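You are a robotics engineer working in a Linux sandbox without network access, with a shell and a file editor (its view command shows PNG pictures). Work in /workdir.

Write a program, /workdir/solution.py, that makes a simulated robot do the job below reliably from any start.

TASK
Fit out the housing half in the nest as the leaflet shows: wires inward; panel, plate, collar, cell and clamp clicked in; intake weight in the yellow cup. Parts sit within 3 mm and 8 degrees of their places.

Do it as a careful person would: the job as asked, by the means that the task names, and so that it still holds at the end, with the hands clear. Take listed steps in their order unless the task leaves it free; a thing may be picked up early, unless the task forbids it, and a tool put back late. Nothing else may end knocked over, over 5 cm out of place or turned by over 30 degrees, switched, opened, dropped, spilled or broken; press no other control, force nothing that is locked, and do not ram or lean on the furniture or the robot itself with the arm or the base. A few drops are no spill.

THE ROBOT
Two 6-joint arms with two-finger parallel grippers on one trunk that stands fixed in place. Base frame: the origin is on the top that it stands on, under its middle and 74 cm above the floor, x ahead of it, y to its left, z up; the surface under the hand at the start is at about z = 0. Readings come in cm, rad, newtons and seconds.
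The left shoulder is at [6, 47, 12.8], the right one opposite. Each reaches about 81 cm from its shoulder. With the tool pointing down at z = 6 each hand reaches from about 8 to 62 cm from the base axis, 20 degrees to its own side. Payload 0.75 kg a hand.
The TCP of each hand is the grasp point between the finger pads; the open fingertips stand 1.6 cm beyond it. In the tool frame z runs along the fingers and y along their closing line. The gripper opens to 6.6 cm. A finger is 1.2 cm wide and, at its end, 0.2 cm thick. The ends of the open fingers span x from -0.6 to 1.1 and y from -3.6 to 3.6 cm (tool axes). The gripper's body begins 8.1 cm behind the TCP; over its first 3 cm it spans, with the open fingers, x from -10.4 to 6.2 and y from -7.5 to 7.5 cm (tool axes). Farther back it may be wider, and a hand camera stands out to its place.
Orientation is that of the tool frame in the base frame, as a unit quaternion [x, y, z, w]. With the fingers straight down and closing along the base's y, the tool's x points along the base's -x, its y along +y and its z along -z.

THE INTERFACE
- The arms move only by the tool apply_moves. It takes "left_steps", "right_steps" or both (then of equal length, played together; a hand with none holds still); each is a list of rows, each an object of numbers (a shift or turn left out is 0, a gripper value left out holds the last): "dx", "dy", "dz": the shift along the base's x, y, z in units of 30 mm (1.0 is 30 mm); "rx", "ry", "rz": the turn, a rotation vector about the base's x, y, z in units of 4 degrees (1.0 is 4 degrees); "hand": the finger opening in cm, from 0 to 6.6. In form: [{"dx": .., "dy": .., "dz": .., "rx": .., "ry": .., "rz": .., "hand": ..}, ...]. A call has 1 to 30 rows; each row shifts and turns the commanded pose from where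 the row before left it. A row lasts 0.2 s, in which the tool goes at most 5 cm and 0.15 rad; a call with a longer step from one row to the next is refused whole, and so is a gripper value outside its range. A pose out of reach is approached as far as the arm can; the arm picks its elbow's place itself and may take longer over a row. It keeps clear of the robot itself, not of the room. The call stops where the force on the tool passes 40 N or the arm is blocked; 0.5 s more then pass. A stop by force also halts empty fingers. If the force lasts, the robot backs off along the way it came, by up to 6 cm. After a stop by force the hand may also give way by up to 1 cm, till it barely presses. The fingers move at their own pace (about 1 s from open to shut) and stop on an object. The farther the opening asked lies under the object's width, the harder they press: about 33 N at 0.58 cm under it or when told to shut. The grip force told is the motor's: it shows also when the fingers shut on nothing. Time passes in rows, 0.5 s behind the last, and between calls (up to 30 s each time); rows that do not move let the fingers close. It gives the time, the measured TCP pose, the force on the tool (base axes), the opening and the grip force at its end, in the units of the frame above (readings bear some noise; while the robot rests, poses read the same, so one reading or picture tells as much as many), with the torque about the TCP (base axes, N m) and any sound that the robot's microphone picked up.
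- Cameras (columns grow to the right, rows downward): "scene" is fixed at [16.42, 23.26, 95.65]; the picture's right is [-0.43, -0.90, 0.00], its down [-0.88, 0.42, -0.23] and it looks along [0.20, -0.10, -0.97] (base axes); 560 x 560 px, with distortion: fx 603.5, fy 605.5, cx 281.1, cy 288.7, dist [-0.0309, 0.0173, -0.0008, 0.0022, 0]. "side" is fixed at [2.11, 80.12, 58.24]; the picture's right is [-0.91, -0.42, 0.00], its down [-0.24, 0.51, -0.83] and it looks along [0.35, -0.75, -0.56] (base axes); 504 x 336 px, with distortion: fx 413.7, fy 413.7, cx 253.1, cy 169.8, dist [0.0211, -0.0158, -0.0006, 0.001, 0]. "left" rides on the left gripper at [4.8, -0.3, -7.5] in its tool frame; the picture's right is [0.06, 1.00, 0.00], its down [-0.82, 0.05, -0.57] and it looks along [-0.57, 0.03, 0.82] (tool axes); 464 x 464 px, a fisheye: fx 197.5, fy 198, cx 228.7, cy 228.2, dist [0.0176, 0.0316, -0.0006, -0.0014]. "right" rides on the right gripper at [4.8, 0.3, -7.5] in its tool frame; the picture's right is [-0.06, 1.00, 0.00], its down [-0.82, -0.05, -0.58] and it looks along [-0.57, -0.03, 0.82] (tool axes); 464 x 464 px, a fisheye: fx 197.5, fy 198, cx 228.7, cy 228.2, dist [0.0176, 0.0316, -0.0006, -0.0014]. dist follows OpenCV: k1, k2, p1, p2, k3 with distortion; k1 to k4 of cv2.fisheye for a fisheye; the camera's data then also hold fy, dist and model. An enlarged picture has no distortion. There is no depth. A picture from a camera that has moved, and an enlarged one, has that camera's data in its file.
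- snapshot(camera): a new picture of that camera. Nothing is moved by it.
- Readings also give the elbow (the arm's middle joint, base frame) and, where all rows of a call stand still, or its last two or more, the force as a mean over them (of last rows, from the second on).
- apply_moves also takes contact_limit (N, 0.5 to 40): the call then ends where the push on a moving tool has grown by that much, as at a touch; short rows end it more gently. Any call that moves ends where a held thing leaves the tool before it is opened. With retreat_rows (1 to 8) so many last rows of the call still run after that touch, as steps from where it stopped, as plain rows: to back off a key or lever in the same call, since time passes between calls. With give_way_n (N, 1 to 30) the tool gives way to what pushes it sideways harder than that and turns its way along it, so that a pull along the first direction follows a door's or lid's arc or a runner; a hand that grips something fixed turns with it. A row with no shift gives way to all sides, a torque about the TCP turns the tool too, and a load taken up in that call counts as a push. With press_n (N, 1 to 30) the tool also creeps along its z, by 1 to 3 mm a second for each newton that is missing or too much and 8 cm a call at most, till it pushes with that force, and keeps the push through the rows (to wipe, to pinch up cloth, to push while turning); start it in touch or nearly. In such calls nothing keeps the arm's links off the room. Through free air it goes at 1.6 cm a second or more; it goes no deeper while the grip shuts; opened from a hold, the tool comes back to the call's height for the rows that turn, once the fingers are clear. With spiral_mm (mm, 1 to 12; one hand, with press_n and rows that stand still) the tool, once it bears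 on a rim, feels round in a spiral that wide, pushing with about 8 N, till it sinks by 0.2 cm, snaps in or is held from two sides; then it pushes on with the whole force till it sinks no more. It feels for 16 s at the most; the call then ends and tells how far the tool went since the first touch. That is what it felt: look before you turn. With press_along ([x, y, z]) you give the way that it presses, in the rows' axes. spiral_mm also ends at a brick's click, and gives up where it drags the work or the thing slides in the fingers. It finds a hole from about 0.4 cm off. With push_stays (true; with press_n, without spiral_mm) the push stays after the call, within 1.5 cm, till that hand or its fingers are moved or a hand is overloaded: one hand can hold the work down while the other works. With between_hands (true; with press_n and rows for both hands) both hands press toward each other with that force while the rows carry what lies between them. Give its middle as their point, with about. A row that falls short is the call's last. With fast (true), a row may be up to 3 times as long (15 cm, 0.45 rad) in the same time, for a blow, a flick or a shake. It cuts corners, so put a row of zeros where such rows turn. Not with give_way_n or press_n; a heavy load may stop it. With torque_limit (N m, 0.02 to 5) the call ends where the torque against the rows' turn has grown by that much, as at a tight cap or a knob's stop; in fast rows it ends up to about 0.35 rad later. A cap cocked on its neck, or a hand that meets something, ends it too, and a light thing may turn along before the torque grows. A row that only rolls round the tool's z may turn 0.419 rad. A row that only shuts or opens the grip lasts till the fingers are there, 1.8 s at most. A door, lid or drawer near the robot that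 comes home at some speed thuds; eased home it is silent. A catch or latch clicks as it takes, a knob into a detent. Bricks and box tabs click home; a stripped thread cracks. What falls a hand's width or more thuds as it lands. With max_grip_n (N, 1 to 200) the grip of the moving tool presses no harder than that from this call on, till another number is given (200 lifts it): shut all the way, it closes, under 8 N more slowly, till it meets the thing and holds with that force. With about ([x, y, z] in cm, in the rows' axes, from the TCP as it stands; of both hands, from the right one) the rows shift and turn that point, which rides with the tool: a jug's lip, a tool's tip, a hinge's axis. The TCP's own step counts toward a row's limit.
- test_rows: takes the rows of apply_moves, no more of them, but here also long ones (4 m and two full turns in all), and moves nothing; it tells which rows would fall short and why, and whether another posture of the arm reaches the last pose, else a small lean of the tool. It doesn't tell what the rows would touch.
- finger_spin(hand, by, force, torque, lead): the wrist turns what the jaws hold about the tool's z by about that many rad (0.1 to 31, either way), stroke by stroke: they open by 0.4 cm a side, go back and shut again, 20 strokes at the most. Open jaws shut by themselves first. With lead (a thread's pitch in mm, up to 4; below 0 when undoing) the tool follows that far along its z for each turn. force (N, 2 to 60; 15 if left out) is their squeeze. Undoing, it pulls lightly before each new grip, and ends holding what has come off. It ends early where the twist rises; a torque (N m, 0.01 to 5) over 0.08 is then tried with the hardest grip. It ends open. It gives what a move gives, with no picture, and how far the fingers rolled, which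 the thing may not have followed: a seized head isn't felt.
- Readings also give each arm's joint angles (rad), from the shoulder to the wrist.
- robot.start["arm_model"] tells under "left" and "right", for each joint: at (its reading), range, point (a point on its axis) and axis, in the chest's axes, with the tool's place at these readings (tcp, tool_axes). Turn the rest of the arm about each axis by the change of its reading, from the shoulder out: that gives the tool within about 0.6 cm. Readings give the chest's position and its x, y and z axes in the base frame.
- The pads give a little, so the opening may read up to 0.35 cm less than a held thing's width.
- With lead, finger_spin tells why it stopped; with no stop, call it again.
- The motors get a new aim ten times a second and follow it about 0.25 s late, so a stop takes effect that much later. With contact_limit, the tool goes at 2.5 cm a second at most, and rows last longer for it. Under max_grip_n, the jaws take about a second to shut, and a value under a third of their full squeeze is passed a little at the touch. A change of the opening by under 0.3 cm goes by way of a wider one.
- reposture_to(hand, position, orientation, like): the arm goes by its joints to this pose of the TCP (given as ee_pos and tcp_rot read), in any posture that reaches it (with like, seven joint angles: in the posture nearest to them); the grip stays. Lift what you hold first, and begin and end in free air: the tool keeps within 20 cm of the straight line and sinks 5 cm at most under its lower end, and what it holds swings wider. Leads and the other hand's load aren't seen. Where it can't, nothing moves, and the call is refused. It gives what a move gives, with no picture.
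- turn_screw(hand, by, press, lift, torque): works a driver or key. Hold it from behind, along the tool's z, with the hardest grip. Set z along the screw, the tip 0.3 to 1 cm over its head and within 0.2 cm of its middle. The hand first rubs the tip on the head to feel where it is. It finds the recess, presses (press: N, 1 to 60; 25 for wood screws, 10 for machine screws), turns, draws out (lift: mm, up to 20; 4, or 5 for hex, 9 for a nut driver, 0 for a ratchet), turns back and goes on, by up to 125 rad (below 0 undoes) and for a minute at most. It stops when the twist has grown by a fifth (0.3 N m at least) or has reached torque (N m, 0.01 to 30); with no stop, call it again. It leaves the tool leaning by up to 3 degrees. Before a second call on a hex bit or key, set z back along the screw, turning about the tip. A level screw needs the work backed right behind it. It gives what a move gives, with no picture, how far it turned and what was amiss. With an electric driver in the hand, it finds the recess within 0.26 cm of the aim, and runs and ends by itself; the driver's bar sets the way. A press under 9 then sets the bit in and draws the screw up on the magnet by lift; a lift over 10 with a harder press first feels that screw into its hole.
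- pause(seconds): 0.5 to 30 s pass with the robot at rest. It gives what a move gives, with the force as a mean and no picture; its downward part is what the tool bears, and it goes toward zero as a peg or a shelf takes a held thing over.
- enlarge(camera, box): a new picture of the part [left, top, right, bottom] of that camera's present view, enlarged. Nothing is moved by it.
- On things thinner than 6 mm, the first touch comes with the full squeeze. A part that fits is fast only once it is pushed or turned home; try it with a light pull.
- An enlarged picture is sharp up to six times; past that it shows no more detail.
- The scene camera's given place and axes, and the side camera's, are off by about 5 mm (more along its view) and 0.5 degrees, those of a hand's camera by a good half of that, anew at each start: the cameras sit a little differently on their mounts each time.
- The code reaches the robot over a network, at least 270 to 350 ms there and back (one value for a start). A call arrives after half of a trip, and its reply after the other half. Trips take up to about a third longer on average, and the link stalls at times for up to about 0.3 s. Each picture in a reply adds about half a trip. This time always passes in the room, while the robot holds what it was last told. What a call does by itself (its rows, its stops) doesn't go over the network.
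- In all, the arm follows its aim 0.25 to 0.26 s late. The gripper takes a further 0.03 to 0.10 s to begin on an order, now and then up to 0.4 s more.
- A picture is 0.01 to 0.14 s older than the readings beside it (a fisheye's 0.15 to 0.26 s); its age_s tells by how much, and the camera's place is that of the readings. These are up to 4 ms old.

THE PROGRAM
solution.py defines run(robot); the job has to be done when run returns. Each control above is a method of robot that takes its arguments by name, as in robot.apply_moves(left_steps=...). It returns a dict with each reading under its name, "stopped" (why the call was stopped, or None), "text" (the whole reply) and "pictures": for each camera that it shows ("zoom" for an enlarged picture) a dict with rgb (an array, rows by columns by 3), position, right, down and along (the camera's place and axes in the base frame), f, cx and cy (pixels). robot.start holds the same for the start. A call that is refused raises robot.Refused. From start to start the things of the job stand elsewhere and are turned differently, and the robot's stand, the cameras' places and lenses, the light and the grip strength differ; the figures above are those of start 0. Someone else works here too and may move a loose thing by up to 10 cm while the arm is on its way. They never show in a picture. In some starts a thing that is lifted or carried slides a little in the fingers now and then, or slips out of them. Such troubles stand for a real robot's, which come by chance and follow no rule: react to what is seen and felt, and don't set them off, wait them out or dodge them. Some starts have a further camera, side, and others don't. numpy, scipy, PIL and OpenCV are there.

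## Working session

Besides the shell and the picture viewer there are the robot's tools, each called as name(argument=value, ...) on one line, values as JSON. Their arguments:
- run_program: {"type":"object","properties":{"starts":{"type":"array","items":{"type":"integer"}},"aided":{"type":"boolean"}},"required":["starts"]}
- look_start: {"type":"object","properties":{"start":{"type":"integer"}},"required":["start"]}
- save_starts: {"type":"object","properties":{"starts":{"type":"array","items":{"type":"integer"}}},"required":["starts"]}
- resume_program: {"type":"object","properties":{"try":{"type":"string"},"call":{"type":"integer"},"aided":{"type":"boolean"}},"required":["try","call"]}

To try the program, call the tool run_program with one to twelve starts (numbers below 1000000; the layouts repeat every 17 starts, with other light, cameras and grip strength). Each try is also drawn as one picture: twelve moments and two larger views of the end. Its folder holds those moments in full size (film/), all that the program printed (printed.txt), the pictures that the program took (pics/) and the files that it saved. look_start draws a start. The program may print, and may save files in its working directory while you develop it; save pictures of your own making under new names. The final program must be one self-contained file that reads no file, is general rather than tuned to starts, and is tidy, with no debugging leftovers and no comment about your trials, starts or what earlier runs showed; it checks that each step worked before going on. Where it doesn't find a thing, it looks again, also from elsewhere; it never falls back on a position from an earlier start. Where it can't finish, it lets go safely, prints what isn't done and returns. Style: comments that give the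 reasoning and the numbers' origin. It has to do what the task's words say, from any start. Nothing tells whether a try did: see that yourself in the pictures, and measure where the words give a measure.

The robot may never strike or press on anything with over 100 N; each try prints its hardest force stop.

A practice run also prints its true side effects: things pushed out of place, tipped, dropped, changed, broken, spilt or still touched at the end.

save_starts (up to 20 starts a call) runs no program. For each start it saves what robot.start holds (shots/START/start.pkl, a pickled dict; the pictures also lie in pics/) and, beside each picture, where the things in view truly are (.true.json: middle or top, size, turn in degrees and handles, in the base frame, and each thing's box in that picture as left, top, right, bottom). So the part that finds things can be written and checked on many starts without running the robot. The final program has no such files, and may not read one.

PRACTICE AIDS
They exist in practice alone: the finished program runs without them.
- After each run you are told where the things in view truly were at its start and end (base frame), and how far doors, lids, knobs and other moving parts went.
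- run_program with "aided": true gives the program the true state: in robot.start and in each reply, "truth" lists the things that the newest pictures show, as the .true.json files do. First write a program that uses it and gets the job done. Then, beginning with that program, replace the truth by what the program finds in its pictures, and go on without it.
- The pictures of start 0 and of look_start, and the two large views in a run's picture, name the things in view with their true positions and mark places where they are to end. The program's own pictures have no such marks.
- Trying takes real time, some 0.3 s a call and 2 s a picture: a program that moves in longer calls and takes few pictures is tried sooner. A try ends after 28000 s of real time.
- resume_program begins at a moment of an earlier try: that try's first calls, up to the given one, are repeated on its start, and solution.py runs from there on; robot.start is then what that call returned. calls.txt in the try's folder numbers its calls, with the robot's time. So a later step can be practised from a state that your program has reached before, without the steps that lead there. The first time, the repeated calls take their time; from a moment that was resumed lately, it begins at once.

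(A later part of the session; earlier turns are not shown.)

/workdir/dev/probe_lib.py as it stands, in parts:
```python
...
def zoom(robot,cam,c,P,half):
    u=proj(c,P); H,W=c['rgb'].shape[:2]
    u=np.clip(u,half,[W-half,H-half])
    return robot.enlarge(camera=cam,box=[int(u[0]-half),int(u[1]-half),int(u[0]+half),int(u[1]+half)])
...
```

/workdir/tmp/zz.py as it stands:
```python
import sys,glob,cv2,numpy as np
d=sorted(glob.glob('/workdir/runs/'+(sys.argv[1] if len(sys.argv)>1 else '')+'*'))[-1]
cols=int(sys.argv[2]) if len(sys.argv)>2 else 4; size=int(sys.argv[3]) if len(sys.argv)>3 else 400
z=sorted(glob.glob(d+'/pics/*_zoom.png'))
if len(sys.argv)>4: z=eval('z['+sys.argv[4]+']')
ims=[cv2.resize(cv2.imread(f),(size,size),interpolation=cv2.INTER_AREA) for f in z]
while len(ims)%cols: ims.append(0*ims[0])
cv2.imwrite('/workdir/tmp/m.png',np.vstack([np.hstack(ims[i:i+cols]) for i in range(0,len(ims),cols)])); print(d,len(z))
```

```bash
cd /workdir && cat src/g_job.py
```

```text
# ---------------------------------------------------------------- the job
# The table beside the board, where the housing came from, is free for standing the clamp up.
SPARE = shift(-7, 21, TABLE)
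# The lamp's wires are pinched on a line of the tray (y), with the fingers as far open as the stops and cradles round
# that middle (x) allow. They are drawn to an end (x) near their mirror image in the line between their ends, x = 2,
# where they do not yet go taut.
Pinch = namedtuple('Pinch', 'y middle gap end')
# From between the cell's saddles their whole bow comes in. A wire that lies flat there escapes the fingertips, and is
# taken where a saddle or the housing's rim holds it up; the next pass then combs the rest of it in.
BETWEEN = Pinch(3.7, 6.6, 3.2, -3)
PINCHES = BETWEEN, Pinch(1.1, 6.9, 4.6, -3.9), BETWEEN, Pinch(-2.8, 6.9, 4.6, -2.5), BETWEEN


class Job(Hands):
    """The leaflet's steps. Each can be taken up again from whatever state a mishap has left."""

    def __init__(self, robot):
        super().__init__(robot)
        self.undone = list(ORDER)
        self.again = 0                # how often the present step has gone wrong
        self.pinches = list(PINCHES)  # those that are still to be tried

    def begin(self):
        """Find the nest, and let each hand learn its camera's place and its own error over the bare board."""
        self.park(self.right)
        self.park(self.left)
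        self.find_nest()
        self.find('housing')
        for arm, y in ((self.right, -7), (self.left, -3)):
            arm.move(hand(-9, 2 * y + 15 * (arm is self.left), 20), hand(-9, y, 6.5), speed=15, wobble=1.3)
            self.calibrate(arm)
            self.look(arm)
            if arm is self.right:
                self.park(arm)
        self.withdraw(self.left)

    def homes(self, name):
        """Where a part can be put to be taken afresh, each with a cost."""
        if name == 'clamp':
            # It is stood up a quarter turn at a time. On its side, its back is to face away from the nest.
            feet, _, side, back = CLAMP_RESTS
            return [(cost, SPARE @ turn('z', yaw) @ way @ turn('z', end))
                    for cost, way in ((0, feet), (8, side), (16, back)) for yaw in (-40, 0, 40) for end in (0, 180)]
        if name == 'pump':
            # One that has rolled far is rolled back in stages.
            return [(abs(roll) / 5, CRADLES[name] @ turn('y', roll)) for roll in (0, -30, 30, -60, 60)]
        if name in OVALS:
            # Once the panel is fitted, its cradle serves the plate too. Where the hand has no room to slant, an oval is
            # first laid on the table beside the tray, which is just within its wires' reach.
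            cradles = [(0, CRADLES[name])] + [(1, CRADLES['panel'])] * ('panel' in self.inside)
            beside = [(8, shift(7.5, 14.4, TABLE + .35) @ turn('x', tilt)) for tilt in (90, -90)]
            return cradles + beside + self.flat_spots(name)
        return [(0, CRADLES[name])]

    def flat_spots(self, name):
        """The three nearest places where an oval can lie flat with room for a finger at each end."""
        pose, heights, found = self.poses[name], self.relief(name), []
        flat = levelled(pose, 0) @ turn('x', 90 * np.sign(pose[2, 1]))
        for move in sorted(lattice([3, 3, 0, 0, 0, 0], [.6] * 6), key=np.linalg.norm)[9:]:
            under = heights_over(heights, corners_of(name, twist(move) @ flat))
            spot = shift(*move[:2], .07 - under.min()) @ flat
            # Nothing stands higher under it than what bears most of it.
            even = np.quantile(under, .35) < under.min() + .1
            if even and room(heights, hand(*spot[:3, 3], heading(spot) + 90), OPEN + .6) > .2:
                found.append((12 + np.linalg.norm(move), spot))
        return found[:3]

    def handy(self, name):
        """Whether a part lies so that it can be taken with its usual hold."""
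        pose, hold = self.poses[name], USUAL[name]
        arm, tool = self.right if name == 'collar' else self.left, pose @ hold.grip
        if name in ('pump', 'collar'):
            # Both hands have to fit, and the tube must not be strained.
            cm, degrees = apart(pose, CRADLES[name])
            return degrees < 5 and cm < .5 or degrees < 16 and cm < 1.5 and arm.reaches(raised(tool, 2.2))
        return (pose[2, 2] > np.cos(np.radians(25)) and room(self.relief(name), tool, hold.width + 1.4) > .05
                and arm.reaches(tool) and arm.reaches(shift(z=4.5) @ tool) and (name != 'clamp' or arm.clears(tool, 8)))

    def present(self, name):
        """Find a part if it is not known, and put it back the right way up if it lies awkwardly."""
        for _ in range(4):
            if name not in self.poses:
                self.find(name)
            pose = self.poses[name]
            if name in ('cell', 'collar'):
                # Round, so any side may count as the top.
                self.poses[name] = pose @ turn('x', -np.degrees(np.arctan2(pose[2, 1], pose[2, 2])))
            if name == 'clamp' and abs(heading(pose)) > 90:
                # Alike from both ends, so the nearer way round will do.
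                self.poses[name] = pose @ turn('z', 180)
            if name in OVALS and (np.array(apart(pose, self.place(name))) < [.8, 20]).all():
                # It has dropped into its slot, which hides its lower half but squares it up.
                self.poses[name] = shift(z=.3) @ self.place(name)
            if self.handy(name):
                return
            self.shift_part(name, self.homes(name))
        raise Trouble(f'the {name} will not lie so that it can be taken')

    def fetch(self, arm, name, *heights):
        """Have a part in this hand, with its usual hold."""
        if arm.held != name:
            self.present(name)
            if (self.again or 'housing' not in self.level) and not any(other.held for other in self.arms):
                # A mishap, or putting it right, may have pulled at the housing by the wires.
                self.seat_housing()
            for other in self.arms:
                if other is not arm and not other.held:
                    self.park(other)
            self.pick(arm, name, USUAL[name], *heights)

    def click(self, arm):
        """A part snaps in under some 5 N; the second push is for one that rubs. An oval may be rolled unseen in the
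        fingers by more than the 8 degrees that its catches take, so it is also rocked both ways."""
        name = arm.held
        if 'panel' not in self.inside:
            # Whatever popped before is left to the inspection.
            self.left.popped = self.right.popped = False
        for newtons, roll in [(9, 0), (14, 0)] + [(9, 8), (9, -8)] * (name in OVALS):
            if not arm.snapped:
                arm.press(self.over(arm, 0, roll=roll), newtons)
        if not arm.snapped:
            raise Trouble(f'the {name} did not click in')
        self.inside.add(name)
        self.heed_pop('panel')
        self.let_go(arm)
        self.heed_pop(name)
        if name not in self.inside:
            raise Trouble(f'the {name} has sprung out again')

    def heed_pop(self, suspect):
        """A pop tells that a part has sprung out, but not which. As the fingers open, it is the one that they held.
        At other times it is the panel, the only one that slack wires can get under."""
        if suspect in self.inside and (self.left.popped or self.right.popped):
            self.left.popped = self.right.popped = False
            self.inside.remove(suspect)
            self.poses[suspect] = self.place(suspect)

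    def housing_sits(self, pose, cm=.25):
        """No end of it rides on a stop, and its seats are so near to their places. Each push turns it a little
        in the nest, so till the last part is in, only barrel and handle count."""
        middle, ends = [(0, 0, 0), (-6, 0, 0)], [(0, -10, 0), (0, 10, 0), (-13, 8, 0)]
        seats = np.array(middle + [PLACES[name][:3, 3] for name in self.inside] * ('plate' in self.inside))
        off = np.linalg.norm((put(pose, seats) - seats)[:, :2], axis=1)
        return off.max() < cm and put(pose, middle + ends)[:, 2].max() < .35

    def check_housing(self):
        """A look from the left hand, which leaves the housing's height open. At the end it is stricter than the
        inspection by the half millimetre that the two may differ."""
        arm = self.left
        if distance(arm.pose, shift(-3)) > 16:
            arm.move(hand(-5, 3, 7, -40), speed=12)
        self.level.discard('housing')
        self.see(arm, 'housing')
        if self.housing_sits(self.poses['housing'], .2 if 'plate' in self.inside else .25):
            self.expect('housing', levelled(self.poses['housing'], 0))
        return 'housing' in self.level

    def housing_hold(self):
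        """The usual hold, unless a fall has left a stop under a finger: then a shallower one, or one along the handle."""
        usual, heights = USUAL['housing'], relief({'nest': np.eye(4)})
        grips = [usual.grip @ shift(along, 0, -up) for along in (0, -1.3, 1.3, 2.6) for up in (0, .25, .5)]
        free = [grip for grip in grips if all(room(heights, self.poses['housing'] @ grip, gap) > 0 for gap in (1.5, 3, 4))]
        return usual._replace(grip=(free + grips)[0])

    def seat_housing(self):
        """A push can drive the light housing up the stops' chamfers, so this is done again after each part."""
        arm = self.left
        if not arm.held:
            if 'housing' not in self.poses:
                self.find('housing')
            near = distance(self.poses['housing'], PLACES['housing']) < 1.5
            if near and self.check_housing():
                return
            self.pick(arm, 'housing', self.housing_hold(), (4, 2.5) if near else (8, 2.5), 2.5)
        cm, degrees = apart(arm.pose @ arm.in_hand, PLACES['housing'])
        if cm < 1 and degrees < 4:
            self.carry([arm], .6, [.6], [.4])
            self.bring([arm], (.3,))
        else:
            self.carry([arm], 4.5, [4.5], [3])
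            self.bring([arm], (2.2, 1.5), .15)
        arm.move(self.over(arm, 0), speed=3, wobble=1)
        self.let_go(arm, 2)
        self.poses['housing'] = self.last['housing']
        if not self.check_housing():
            raise Trouble('the housing does not sit in the nest')

    def seat(self, name, clear, way, heights, looks=(2.2,), onward=()):
        """Fetch a part, carry it along a way, lower it by these heights, and click it in. The way clears the housing's
        rim and what is fitted; the last height leaves the part just over its catches. A white part's way ends
        outside the housing, over the brown board, where a slide in the fingers shows; from there it goes `onward`."""
        arm = self.left
        if name not in self.inside:
            self.fetch(arm, name, looks)
            self.carry([arm], clear, *way)
            if onward:
                self.see(arm, name)
                arm.move(*(self.over(arm, *point) for point in onward), speed=6, wobble=1.3)
            self.bring([arm], heights)
            self.click(arm)

    def seat_cell(self):
        self.seat('cell', 4, ([4], [2.5]), (1.6, .8))

    def seat_collar(self):
        """A short tube ties the collar to the pump, so a hand takes each and they travel together."""
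        left, right = self.arms
        if 'collar' not in self.inside:
            if not (left.held and right.held):
                self.put_back()
                self.present('pump')
                self.last['collar'] = self.poses['pump'] @ inv(CRADLES['pump']) @ CRADLES['collar']
                self.present('collar')
                self.fetch(left, 'pump')
                # The right hand comes in from its own side; as near to this point as it reaches will do.
                with suppress(OutOfReach):
                    right.move(shift(0, -14, 11) @ CRADLES['collar'] @ USUAL['collar'].grip, speed=15)
                self.pick(right, 'collar', USUAL['collar'])
            self.forget('weight')
            self.carry(self.arms, 5, [5], [2.8])
            self.bring(self.arms, (1.8, .9))
            self.click(right)
        if right.pose[1, 3] > -20:
            right.move(shift(0, -10, 8) @ right.pose)
        self.park(right)

    def lies(self, pose, name, cm):
        """Whether a pose is so near to a thing's place. Of the 3 mm and 8 degrees allowed, some is kept for the look."""
        return (np.array(apart(pose, self.place(name))) < [cm, 6]).all()

    def lay(self, name, limits, gap):
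        """A part that does not click is looked at, and lifted into its place again till it lies near enough to it.
        Each look has its own limit (cm)."""
        arm = self.left
        for cm in limits:
            if name not in self.poses or self.look(arm, name)[name] < SEEN:
                self.forget(name)
                self.find(name)
            pose = self.poses[name]
            if name == 'weight':
                # Round, so any side may count as the top. On the board it lies as high as in the cup.
                self.poses[name] = pose @ turn('y', np.degrees(np.arctan2(pose[2, 0], pose[2, 2])))
                if pose[2, 3] < PLACES[name][2, 3] + .35:
                    self.expect(name, levelled(self.poses[name], PLACES[name][2, 3]))
            if self.lies(self.poses[name], name, cm):
                return self.park(self.right)
            arm = self.shift_part(name, [(0, self.place(name))], gap)
            self.expect(name, self.place(name))
        raise Trouble(f'the {name} does not lie in its place')

    def seat_pump(self):
        """The fingers don't fit into the pump's box, so it is let go 6 mm over its bed."""
        arm = self.left
        if 'pump' not in self.inside:
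            if arm.held:
                self.bring([arm], (.6,))
                self.let_go(arm)
                self.expect('pump', self.place('pump'))
            self.lay('pump', [.28] * 4, .6)
            self.forget('pump')
            self.inside.add('pump')

    def seat_clamp(self):
        self.seat('clamp', 6, ([6], [3.2]), (2.2, 1), looks=(6, 2.5))

    def seat_weight(self):
        """The weight hangs on the collar's stiff tube, which carries it over the cup. So it is only lifted if it has
        come down beside its place. The tube may spring it back, so the limit grows to just under the inspection's."""
        arm = self.left
        self.expect('weight', PLACES['weight'])
        arm.move(shift(z=2) @ arm.pose, shift(z=4) @ PLACES['weight'] @ USUAL['weight'].grip, wobble=1.3, gap=4)
        self.lay('weight', (.2, .22, .24, .24), .1)

    def seat_panel(self):
        """The lamp's wires lie behind the pump's cradle and would catch on its horns. The panel rises as the cell's
        wires slacken, and goes 2.5 cm too far, so that they are drawn over the horns and come down by the housing.
        The cell's wires have 11 cm to spare, which would fall across the slot; so the panel comes down over the pump,
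        6 cm farther in, and lays them there."""
        inward = [9, 0, -6], [4.2, 0, -6], [3.5, 0, -2]
        self.seat('panel', 3.2, ([7, 7], [9, 2], [7, -2.5, 2]), (1, .5), onward=(*inward, [2]))

    def seat_plate(self):
        """Its wires are nearly stretched. Should it not go in, they are drawn inward all the same."""
        inward = ([7, 0, 4], [3.5, 0, 3]) if self.again else ([3.5],)
        self.seat('plate', 3.5, ([3.5, 0, -2.3],), (1, .5), onward=(*inward, [2]))

    def tuck_wires(self):
        """Slack that has stayed on the tray is drawn into the housing, where it stays as it is laid."""
        while self.pinches and self.wires_out():
            self.draw_in(self.pinches.pop(0))

    def draw_in(self, pinch):
        """Pinch the wires on the tray, and lay them across the barrel."""
        def at(x, height):
            return hand(x, pinch.y, height, 90)

        arm = self.left
        arm.move(at(8, 6), at(8, 3), gap=pinch.gap, speed=15, wobble=1.3)
        self.look(arm)
        if pinch is BETWEEN:
            # Here the motor's wires loop out over the rim. They are brushed in first, or a finger would drag them down.
            arm.move(at(8, .8), at(3.5, .8), speed=4)
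        arm.move(at(pinch.middle, .8), speed=4)
        settle({arm: at(pinch.middle, BOARD + .4)}, .2)
        # The wires may hang very low, so the fingertips touch the tray.
        arm.press(at(pinch.middle, BOARD - .1), 2)
        try:
            arm.fingers(0)
            if arm.gap > .4:
                raise Trouble('the fingers have met more than wires')
            # The way clears the clamp by 6 mm, and ends behind the pump, which keeps the wires from springing back.
            arm.move(at(pinch.middle - 1, 2.2), at(pinch.end + .3, 2.2), at(pinch.end, .9), speed=4)
        finally:
            # Any wider, and a finger would meet the pump.
            arm.fingers(max(2.5, arm.gap + .5))
        self.withdraw(arm)

    def put_back(self):
        """Return what is held to where it can be taken afresh. The light collar cannot drag the pump far."""
        arms = [arm for arm in self.arms if arm.held]
        names = [arm.held for arm in arms]
        if names == ['collar'] and arms[0].goal is None and distance(arms[0].pose, CRADLES['collar']) > 3.5:
            self.lower(arms[0])
        elif arms:
            usual = dict(CRADLES, clamp=SPARE @ CLAMP_RESTS[0])
            self.set_down({arm: usual[arm.held] if arm.goal is None else arm.goal for arm in arms})
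        for name in names + ['collar'] * ('pump' in names):
            self.forget(name)

    def recover(self):
        """After a mishap, see what is still in the fingers. One that has failed three times is put back, for a new hold."""
        for arm in self.arms:
            if arm.held:
                arm.fingers(0)
                if not arm.grips():
                    # What has fallen may have dragged its partner along.
                    if arm.held in ('pump', 'collar'):
                        self.forget('pump')
                        self.forget('collar')
                    self.let_go(arm)
            elif arm.pose[2, 3] < 4:
                self.withdraw(arm)
        stays = self.left.held == 'housing' or self.left.held == 'pump' and 'collar' in self.inside
        if self.again % 3 == 0 and not stays or any(arm.held and arm.goal is not None for arm in self.arms):
            self.put_back()
        if not self.right.held:
            self.park(self.right)
        if 'housing' in self.last and 'housing' not in self.poses:
            self.seat_housing()

    def inspect(self):
        """What has sprung out, or is not in its place as the scene camera shows it, is marked to be done anew."""
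        seen = self.survey()
        self.heed_pop('panel')
        # The pump has play in its box, and the clamp could not have clicked in over it anywhere else.
        wrong = {name for name in seen if name != 'pump' and seen[name][1] < SEEN} | {'panel'} - self.inside
        self.poses['housing'] = seen['housing'][0]
        if not self.housing_sits(self.poses['housing']):
            wrong.add('housing')
        if not self.lies(seen['weight'][0], 'weight', .25):
            wrong.add('weight')
        if self.wires_out():
            wrong.add('wires')
        for name in wrong & self.inside:
            self.inside.remove(name)
            self.last[name] = self.place(name)
        self.undone = [name for name in ORDER if name in wrong]

    def finish(self):
        """Leave nothing in the fingers, and the hands clear."""
        for arm in self.arms[::-1]:
            if arm.held:
                self.lower(arm)
        for arm in self.arms[::-1]:
            self.park(arm)


# The leaflet's order. Pump and collar are one picture there; the collar clicks first, while the pump can still follow.
# Each part goes in with its wires facing inward; their slack can follow only once both ends are seated.
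ORDER = 'housing', 'cell', 'collar', 'pump', 'clamp', 'weight', 'panel', 'plate', 'wires'
STEPS = dict(housing=[Job.seat_housing], cell=[Job.seat_cell, Job.seat_housing], collar=[Job.seat_collar],
             pump=[Job.seat_pump, Job.seat_housing], clamp=[Job.seat_clamp, Job.seat_housing], weight=[Job.seat_weight],
             panel=[Job.seat_panel], plate=[Job.seat_plate], wires=[Job.tuck_wires])
ATTEMPTS = 9  # three tries with each of three holds


def attempt(job, step):
    """Whether a step got done, at the first go or after recovering from its mishaps."""
    for job.again in range(ATTEMPTS):
        try:
            if job.again:
                job.recover()
            step(job)
            return True
        except (Trouble, job.robot.Refused) as trouble:
            print(f'{step.__name__}: {trouble}')
    return False


def work(job):
    """Whether the job got done and passed its inspection. What fails that is done anew, three times at the most."""
    if attempt(job, Job.begin):
        for _ in range(4):
            while job.undone:
                if not all(attempt(job, step) for step in STEPS[job.undone[0]]):
                    return False
                job.undone.pop(0)
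            if not attempt(job, Job.inspect):
                return False
            if not job.undone:
                return True
    return False


def run(robot):
    job, done = Job(robot), False
    try:
        done = work(job)
    finally:
        attempt(job, Job.finish)
        print('Done.' if done else 'Not done: ' + ', '.join(job.undone or ['the last inspection']))
```

```bash
cd /workdir && ls runs/063_start250/pics | tail -30; python3 tmp/zz.py 063 3 480; grep -n "def nest" -A40 src/c_models.py | head -80
```

```text
537_left.json
537_left.png
539_left.json
539_left.png
541_left.json
541_left.png
546_left.json
546_left.png
551_left.json
551_left.png
555_zoom.json
555_zoom.png
556_zoom.json
556_zoom.png
557_zoom.json
557_zoom.png
558_zoom.json
558_zoom.png
559_zoom.json
559_zoom.png
562_left.json
562_left.png
573_zoom.json
573_zoom.png
574_zoom.json
574_zoom.png
575_zoom.json
575_zoom.png
576_zoom.json
576_zoom.png
/workdir/runs/063_start250 18
62:def nest_model():
63-    # The blue stops are chamfered toward the housing: each has a foot and a narrower top. Two pads bear the handle.
64-    stops = [((3.2, 4.2, 4, 7), (.3, 0, 0, 0)), ((3.2, 4.2, -8, -5), (.3, 0, 0, 0)),
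65-             ((-1.18, 1.18, 10.1, 11.16), (0, 0, .3, 0)), ((-1.18, 1.18, -11.16, -10.11), (0, 0, 0, -.3)),
66-             ((-4.18, -3.19, -3.58, -1.24), (0, -.3, 0, 0)), ((-16.08, -15.06, 4, 8), (0, -.3, 0, 0))]
67-    model = [Body(np.vstack([box(*foot, BOARD, -1.07), box(*np.add(foot, chamfer), -1, -.54)]), 'blue')
68-             for foot, chamfer in stops]
69-    model += [Body(box(*pad, BOARD, -1.48), 'blue') for pad in ((-5.96, -4.61, 6.44, 8.75), (-14.65, -13.71, 2.62, 8.77))]
70-    # The yellow cup: three walls and a floor, open toward the housing.
71-    model += [Body(box(*side, BOARD, -1.16), 'yellow', lambda p, _: p[:, 1] < -12.6)
72-              for side in ((-7.61, -7.24, -15.76, -12.4), (-4.73, -4.36, -15.76, -12.4), (-7.61, -4.36, -15.76, -15.39))]
73-    model += [Body(box(-7.55, -4.42, -15.7, -12.3, BOARD, -1.7), 'yellow', lambda p, _: p[:, 1] > 0)]
74-    # The screws of board and tray, the cradles, and the rims.
75-    model += [Body(rings(2, (BOARD, .36), (-1.72, .36), middle=(x, y, 0), count=12), 'white')
76-              for x in (-15.2, 3.31, 18.23) for y in (-15.81, 11.2)]
77-    model += [Body(piece) for piece in cradle_boxes()]
78-    tray = [Line([[x, y, BOARD] for x in xs], 'black') for xs, y in (((4.5, 19), -16.76), ((19, 4.5), 12.17))]
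79-    return model + tray + [Line([[x, y, BOARD] for x, y in BOARD_RIM + BOARD_RIM[:1]], 'brown')]
80-
81-
82-def housing_model():
83-    # The barrel's rim with its four ends, and the handle.
84-    model = [Line([[3.276, -1.2, 0], [3.276, 7.96, 0]], 'white')]
85-    for x, y0, y1 in ((3.01, -10, -1.4), (3.01, 8.16, 9.6), (-3.01, -10, -7.3), (-3.01, -4.3, .1)):
86-        model += wall([[x, y0], [x, y1]])
87-    for x in (-2.92, 2.92):
88-        model += [Line([[x + way, y, 0], [x - way, y, 0]], 'white') for y, way in ((10.28, .17), (-10, -.17))]
89-    model += wall(HANDLE) + wall(HANDLE_HOLE + HANDLE_HOLE[:1])
90-    # The pump's box, the collar's seat, and the cell's pocket.
91-    for side in (-1, 1):
92-        model += wall([[side * 1.43, -2.17], [side * 1.43, 4.52]], -.29, .12)
93-        model += wall([[-3.4, -5.72 + side * 1.31], [-1.85, -5.72 + side * 1.31]], 0, .1)
94-    model += wall([[-12.68, 6.1], [-12.68, 9.1]], -.4, .1) + wall([[-7.1, 5.9], [-7.1, 8.8]], -.4, .1)
95-    model += wall([[-12.6, 7.14], [-7.2, 7.14]], -.625, .1)
96-    # The ribs of the plate's and the panel's slots, and the screw holes.
97-    for y in (-9.929, -9.124, 9.024, 9.9):
98-        arc = oval(y, 2.8, 1.52, np.arange(202, 340, 7.5))
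99-        model += [Line(arc - [0, .06, 0], 'white'), Line((arc + [0, .06, 0])[::-1], 'white')]
100-    holes = ((2.396, 8.625), (-2.39, 8.625), (2.242, -.32), (2.288, -8.5), (-2.297, -8.5), (-3.79, 7.177),
101-             (-3.596, 1.187), (-14.08, 8.273), (-13.782, 2.178))
102-    model += [Body(rings(2, (-.2, .097), (-.19, .097), middle=(x, y, 0), count=10), 'dark') for x, y in holes]
```

View /workdir/tmp/m.png

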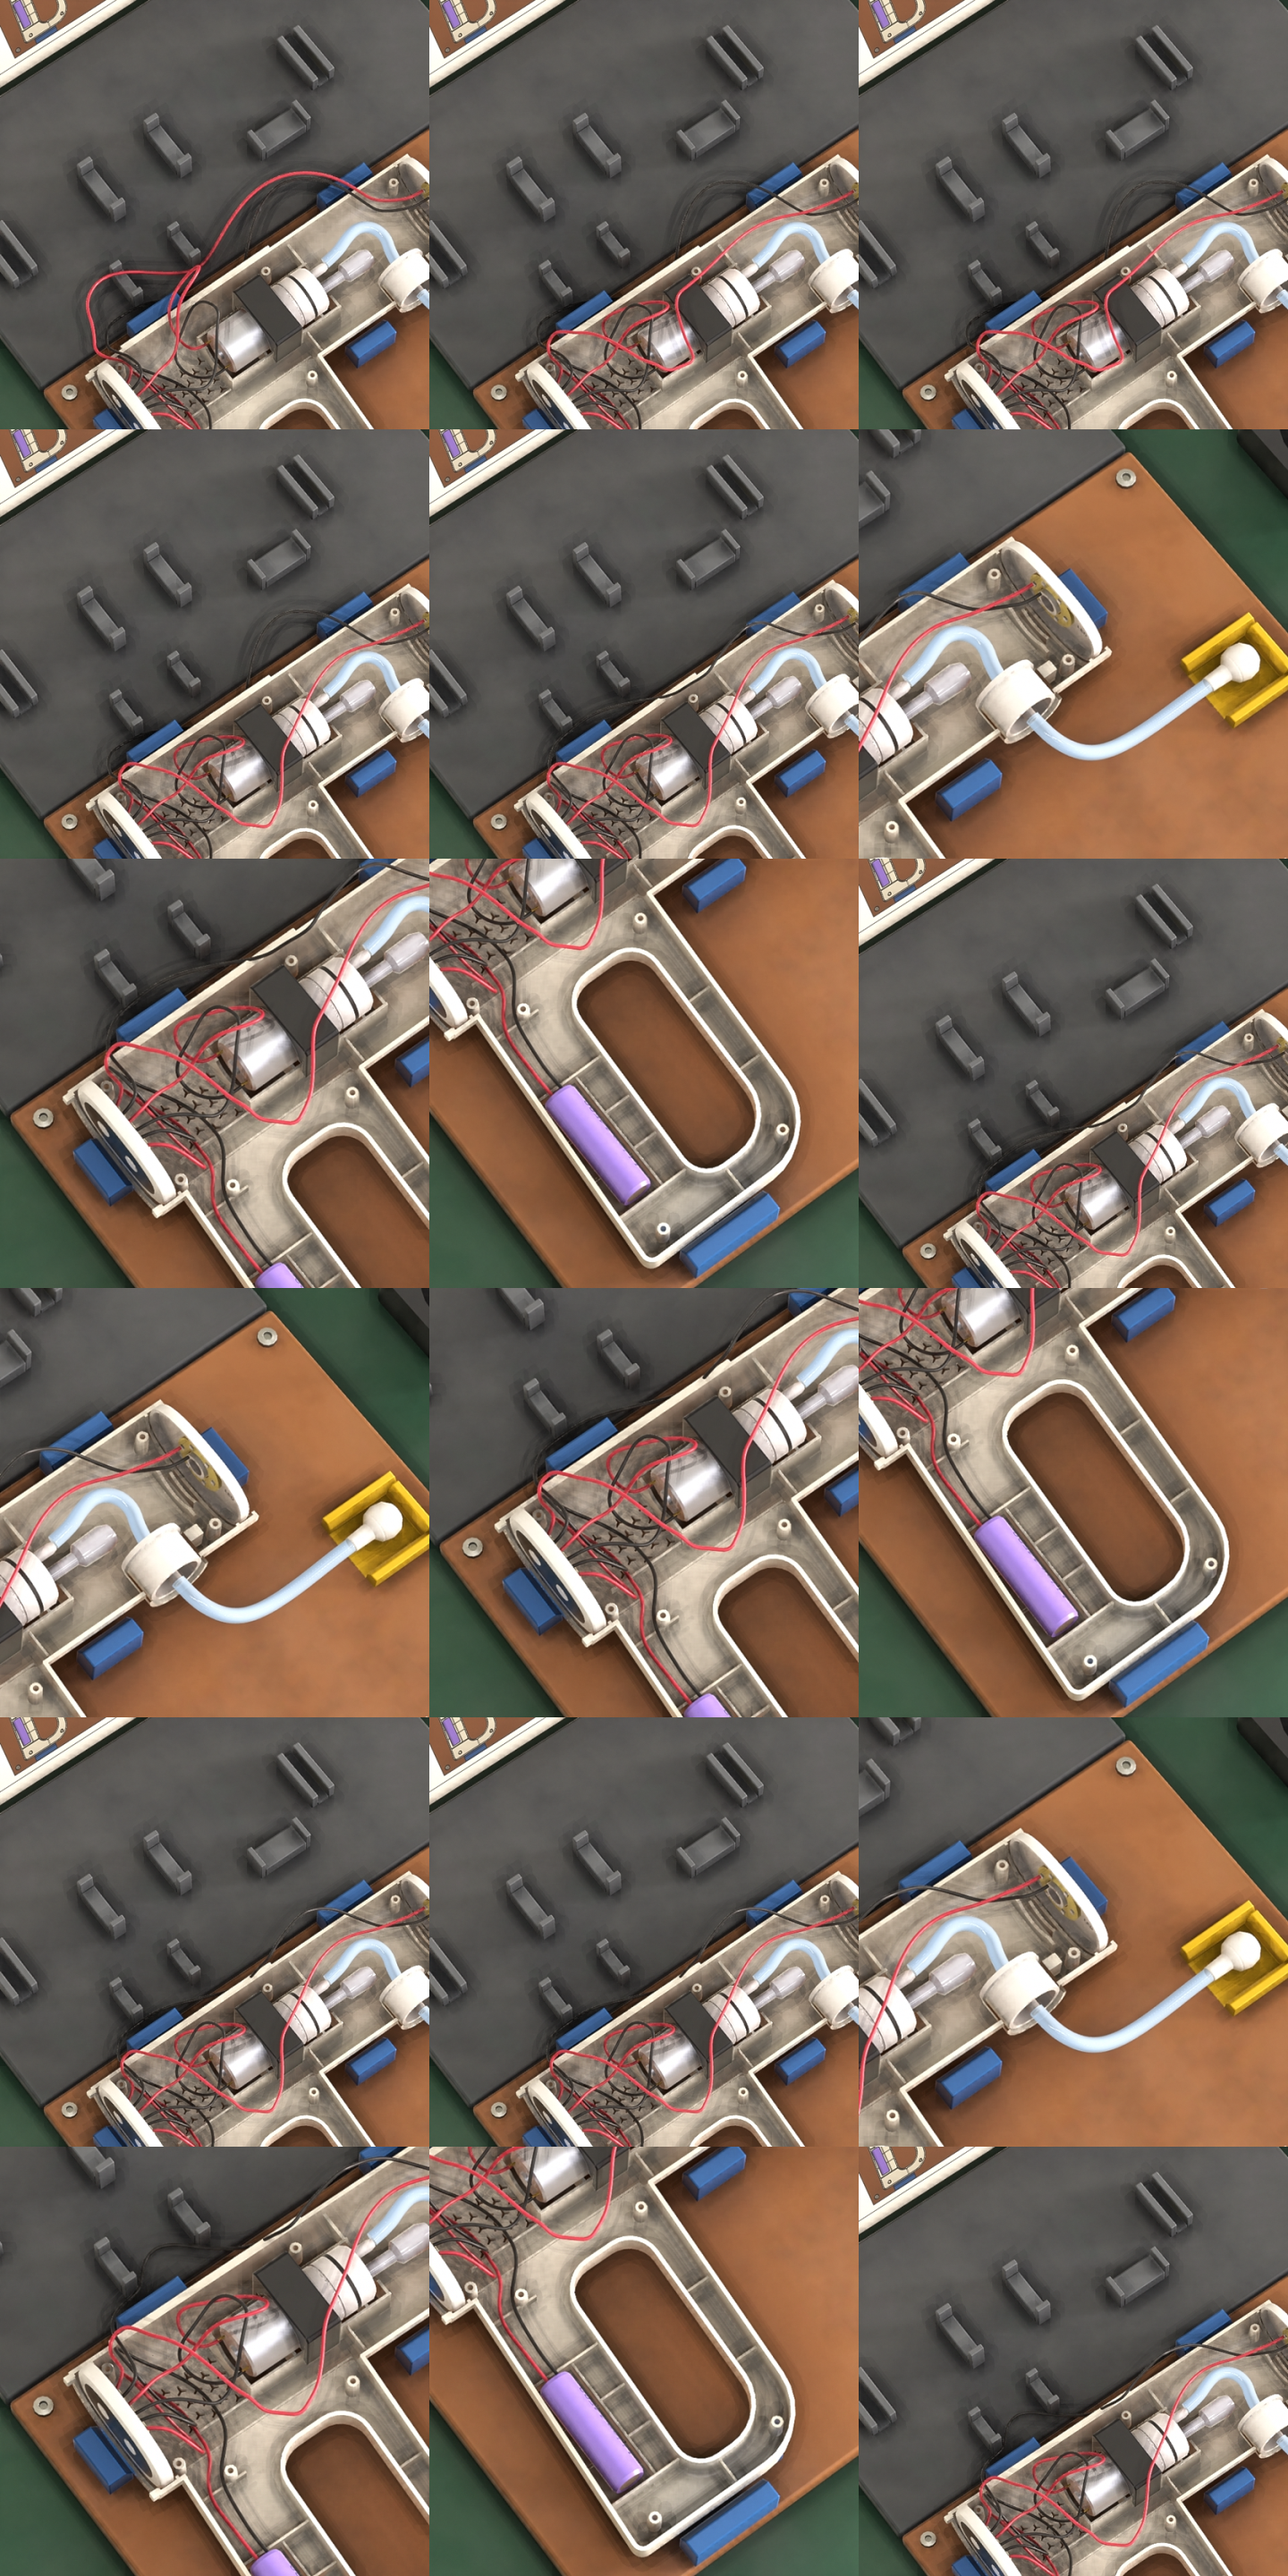

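```bash
cd /workdir && ls runs/063_start250/pics | grep zoom.png | tr '\n' ' '; python3 - <<'E'
import cv2,glob,numpy as np
fs=sorted(glob.glob('/workdir/runs/063_start250/pics/*zoom.png'))
sel=[fs[i] for i in (0,1,3,4,12,17)]
ims=[]
for f in sel:
    im=cv2.imread(f); h=im.shape[0]
    im=im[int(h*.3):,:]
    im=(255*(im/255.)**.55).astype(np.uint8)
    ims.append(cv2.resize(im,(900,630),interpolation=cv2.INTER_CUBIC))
cv2.imwrite('/workdir/tmp/m.png',np.vstack([np.hstack(ims[i:i+2]) for i in (0,2,4)]))
E
sed -n '/def wires_out/,/^    def /p' src/e_look.py; grep -n "def cradle_boxes" -A22 src/c_models.py
```

```text
473_zoom.png 488_zoom.png 500_zoom.png 516_zoom.png 531_zoom.png 532_zoom.png 533_zoom.png 534_zoom.png 535_zoom.png 555_zoom.png 556_zoom.png 557_zoom.png 558_zoom.png 559_zoom.png 573_zoom.png 574_zoom.png 575_zoom.png 576_zoom.png     def wires_out(self):
        """Whether a wire hangs out toward the tray. Seen aslant, a loop that stands over the rim seems to be 7 mm
        past it, so only what is farther out counts."""
        for arm in self.arms:
            self.park(arm)
        view = self.scene(np.array([6, 0, 0]), 11)
        tray = np.stack(np.broadcast_arrays(np.arange(4, 14, .05)[None], np.arange(-8, 8, .25)[:, None], 0), -1)
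        # Black does not show on the tray, but on its way there the lamp's black wire crosses the top of a blue stop.
        stop = np.array([[(4.05, y, -.54) for y in np.arange(-7.8, -5.2, .04)]])
        red, blue = (sample(view.channel(tint, .7), view.project(plan)) for tint, plan in (('red', tray), ('blue', stop)))
        # A red wire has 45 grey levels of its tint or more, the tray next to none. A wire leaves a fifth of the blue.
        return red.max() > 30 or blue.min() < np.median(blue) / 2

    def calibrate(self, arm):
52:def cradle_boxes():
53-    """The cradles on the tray: saddles with a horn at each end for the round parts, slots for the ovals."""
54-    boxes = [box(9.6, 12.8, y - .15, y + .15, BOARD, -1) for y in (-10.05, -8.95, 8.9, 10)]
55-    for x0, x1, y, top in ((9.6, 12.8, 3.6, -.3), (9.6, 12.8, -.6, -.3), (5.2, 7.2, 5.5, -.6), (5.2, 7.2, 2, -.6)):
56-        boxes += [box(*xs, y - .28, y + .28, BOARD, z)
57-                  for xs, z in (((x0, x1), -1.25), ((x0, x0 + .3), top), ((x1 - .3, x1), top))]
58-    return boxes + [box(8, 9.2, *ys, BOARD, z)
59-                    for ys, z in (((-7.4, -4.2), -1.25), ((-7.4, -7.1), -.6), ((-4.5, -4.2), -.6))]
60-
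61-
62-def nest_model():
63-    # The blue stops are chamfered toward the housing: each has a foot and a narrower top. Two pads bear the handle.
64-    stops = [((3.2, 4.2, 4, 7), (.3, 0, 0, 0)), ((3.2, 4.2, -8, -5), (.3, 0, 0, 0)),
65-             ((-1.18, 1.18, 10.1, 11.16), (0, 0, .3, 0)), ((-1.18, 1.18, -11.16, -10.11), (0, 0, 0, -.3)),
66-             ((-4.18, -3.19, -3.58, -1.24), (0, -.3, 0, 0)), ((-16.08, -15.06, 4, 8), (0, -.3, 0, 0))]
67-    model = [Body(np.vstack([box(*foot, BOARD, -1.07), box(*np.add(foot, chamfer), -1, -.54)]), 'blue')
68-             for foot, chamfer in stops]
69-    model += [Body(box(*pad, BOARD, -1.48), 'blue') for pad in ((-5.96, -4.61, 6.44, 8.75), (-14.65, -13.71, 2.62, 8.77))]
70-    # The yellow cup: three walls and a floor, open toward the housing.
71-    model += [Body(box(*side, BOARD, -1.16), 'yellow', lambda p, _: p[:, 1] < -12.6)
72-              for side in ((-7.61, -7.24, -15.76, -12.4), (-4.73, -4.36, -15.76, -12.4), (-7.61, -4.36, -15.76, -15.39))]
73-    model += [Body(box(-7.55, -4.42, -15.7, -12.3, BOARD, -1.7), 'yellow', lambda p, _: p[:, 1] > 0)]
74-    # The screws of board and tray, the cradles, and the rims.
```

View /workdir/tmp/m.png

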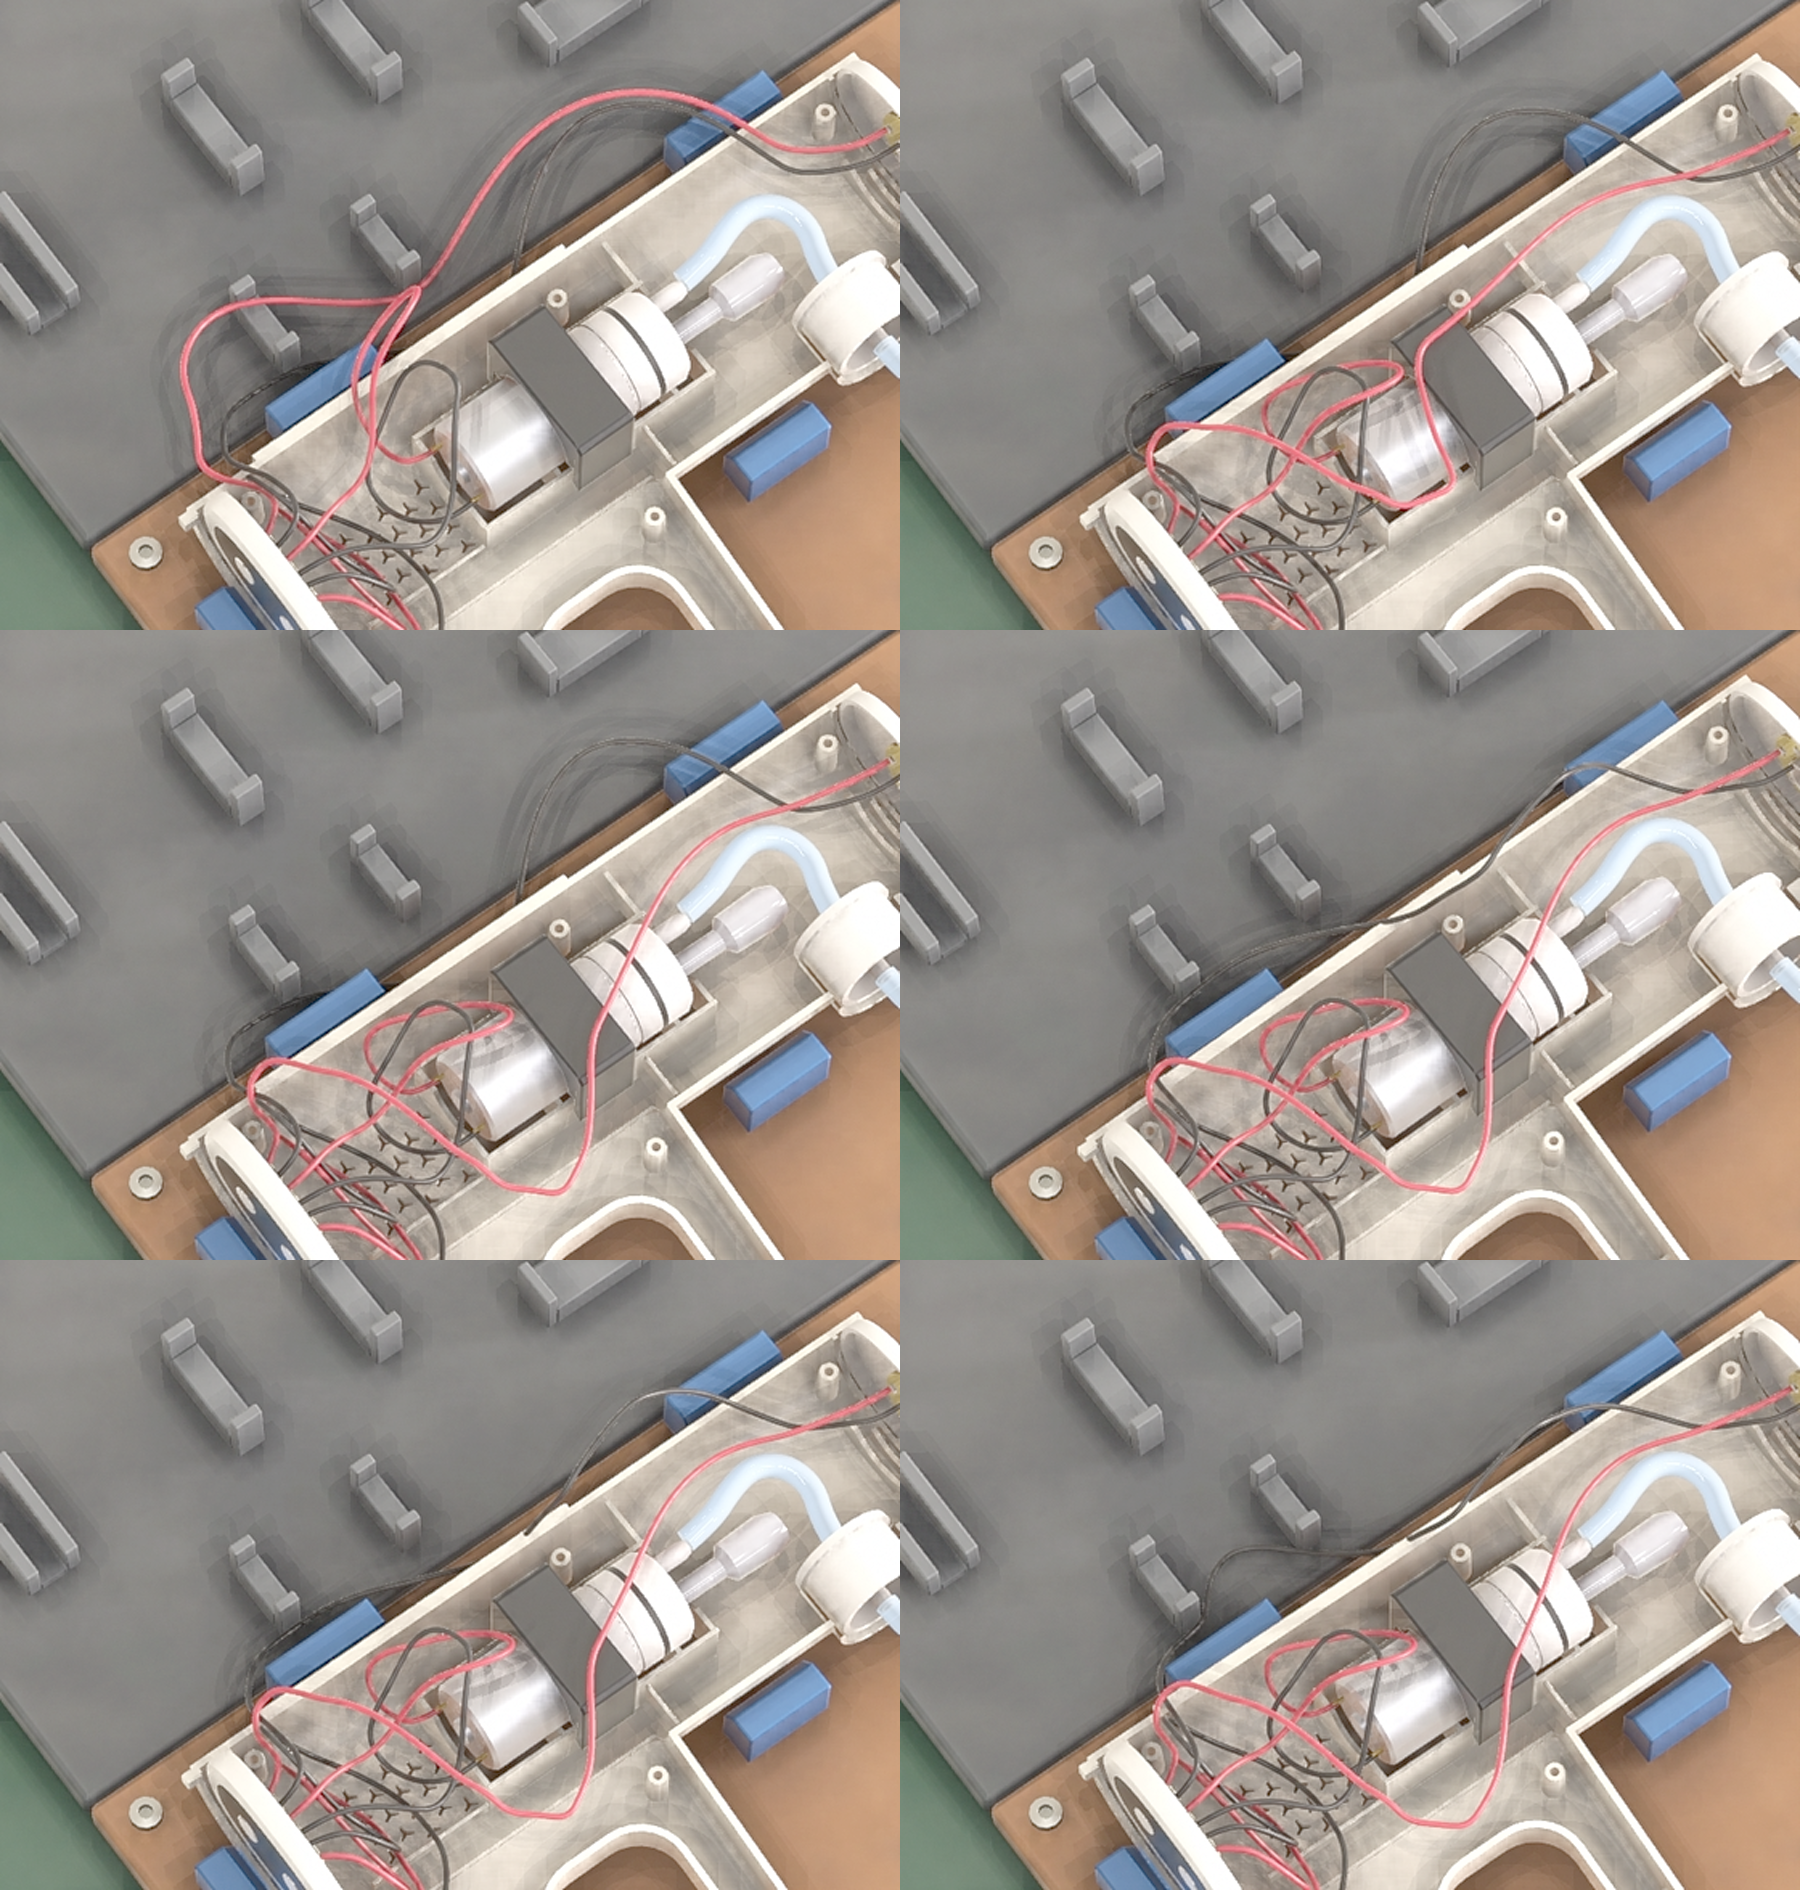

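```bash
cd /workdir && cat tmp/wv2.py; ls -t tmp/*.py | head -12; grep -n "def channel" -A22 src/b_vision.py; grep -n "TINTS" -A6 src/b_vision.py | head -20; grep -n "def scene" -A16 src/e_look.py
```

```text
import sys; sys.path.insert(0,'/workdir/tmp'); from wv import *
ims=[]
for d in sorted(glob.glob(f'/workdir/runs/{sys.argv[1]}*')):
    s=strays(d)
    for k in eval(sys.argv[2]):
        im=ortho(s[k],-4.5,10,-10.5,10.5,0,1/19)[:,:,::-1]; im=np.uint8(255*(im/255)**.7).copy()
        cv2.putText(im,d[-3:]+f' {k}',(4,18),0,.6,(0,255,255),2); ims.append(im)
while len(ims)%4: ims.append(0*ims[0])
cv2.imwrite('/workdir/tmp/m.png',np.vstack([np.hstack(ims[i:i+4]) for i in range(0,len(ims),4)]))
tmp/main.py
tmp/e1.py
tmp/wv2.py
tmp/wf.py
tmp/cl.py
tmp/stop.py
tmp/wv.py
tmp/main_resume_wires.py
tmp/lane.py
tmp/rim.py
tmp/bw.py
tmp/zz.py
43:    def channel(self, tint, blur=0):
44-        """The picture in one tint, blurred by so many pixels."""
45-        key = tint, round(blur, 1)
46-        if key not in self.channels:
47-            self.channels[key] = (cv2.GaussianBlur(self.channel(tint), (0, 0), blur) if key[1]
48-                                  else TINTS[tint](np.float32(self.rgb)))
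49-        return self.channels[key]
50-
51-    def project(self, points):
52-        """The pixels of these points, by OpenCV's lens models."""
53-        seen, k = put(inv(self.pose), points), self.dist
54-        if self.fisheye:
55-            radius = np.hypot(seen[..., 0], seen[..., 1]) + 1e-9
56-            angle = np.arctan2(radius, seen[..., 2])
57-            flat = seen[..., :2] * (angle * np.polyval([*k[3::-1], 1], angle ** 2) / radius)[..., None]
58-        else:
59-            flat = seen[..., :2] / np.maximum(seen[..., 2:], 1e-2)
60-            if k is not None:
61-                x, y = flat[..., 0], flat[..., 1]
62-                r2 = x * x + y * y
63-                gain = np.polyval([k[4], k[1], k[0], 1], r2)
64-                flat = np.stack([x * gain + 2 * k[2] * x * y + k[3] * (r2 + 2 * x * x),
65-                                 y * gain + 2 * k[3] * x * y + k[2] * (r2 + 2 * y * y)], -1)
18:TINTS = dict(blue=mix(-1, 0, 1), brown=mix(1, -.5, -.5), yellow=mix(0, 1, -1), dark=mix(-.5, -.5, 0), black=blackness,
19-             white=lambda rgb: rgb.min(2), grey=lambda rgb: -np.ptp(rgb, axis=2),
20-             purple=lambda rgb: np.maximum(rgb[..., 2] - rgb[..., 1], 0),
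21-             red=lambda rgb: np.minimum(mix(1, -3, 2)(rgb), mix(1, 0, -1)(rgb)))
22-STEP = 25  # grey levels; no edge counts for more, so that many fair edges outweigh a few glaring ones
23-Edges = namedtuple('Edges', 'points normals tints names')
24-# The things named may move together, by a twist in the frame `pivot` that has the covariance `spread`.
--
48:                                  else TINTS[tint](np.float32(self.rgb)))
49-        return self.channels[key]
50-
51-    def project(self, points):
52-        """The pixels of these points, by OpenCV's lens models."""
53-        seen, k = put(inv(self.pose), points), self.dist
54-        if self.fisheye:
79:    def scene(self, point=None, radius=0):
80-        """The scene camera's view; with a point, the part round it, enlarged."""
81-        if point is None:
82-            self.wide = view = take(self.robot, 'scene')
83-        else:
84-            view = take(self.robot, 'scene', box_round(self.wide, point, radius))
85-        view.pose = self.scene_pose
86-        return view
87-
88-    def find_nest(self):
89-        """Find the brown board anywhere in reach. Its outline is alike from both ends; the stops tell which is which."""
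90-        view = take(self.robot, 'scene')
91-        spot = spots(view, *SHAPES['nest'], 1, (5, 60, -45, 60), .5, range(0, 180, 5), 1)[0] @ shift(z=-BOARD)
92-        ways = spot, spot @ shift(*2 * np.mean(BOARD_RIM, 0)) @ turn('z', 180)
93-        seen, share = fit_best([view], 'nest', ways, spread_of([1, 1, .7], [.5, .5, 3]), (1.2, .6, .3, .2))
94-        if share < .6:
95-            raise Trouble('the nest is not in sight')
```

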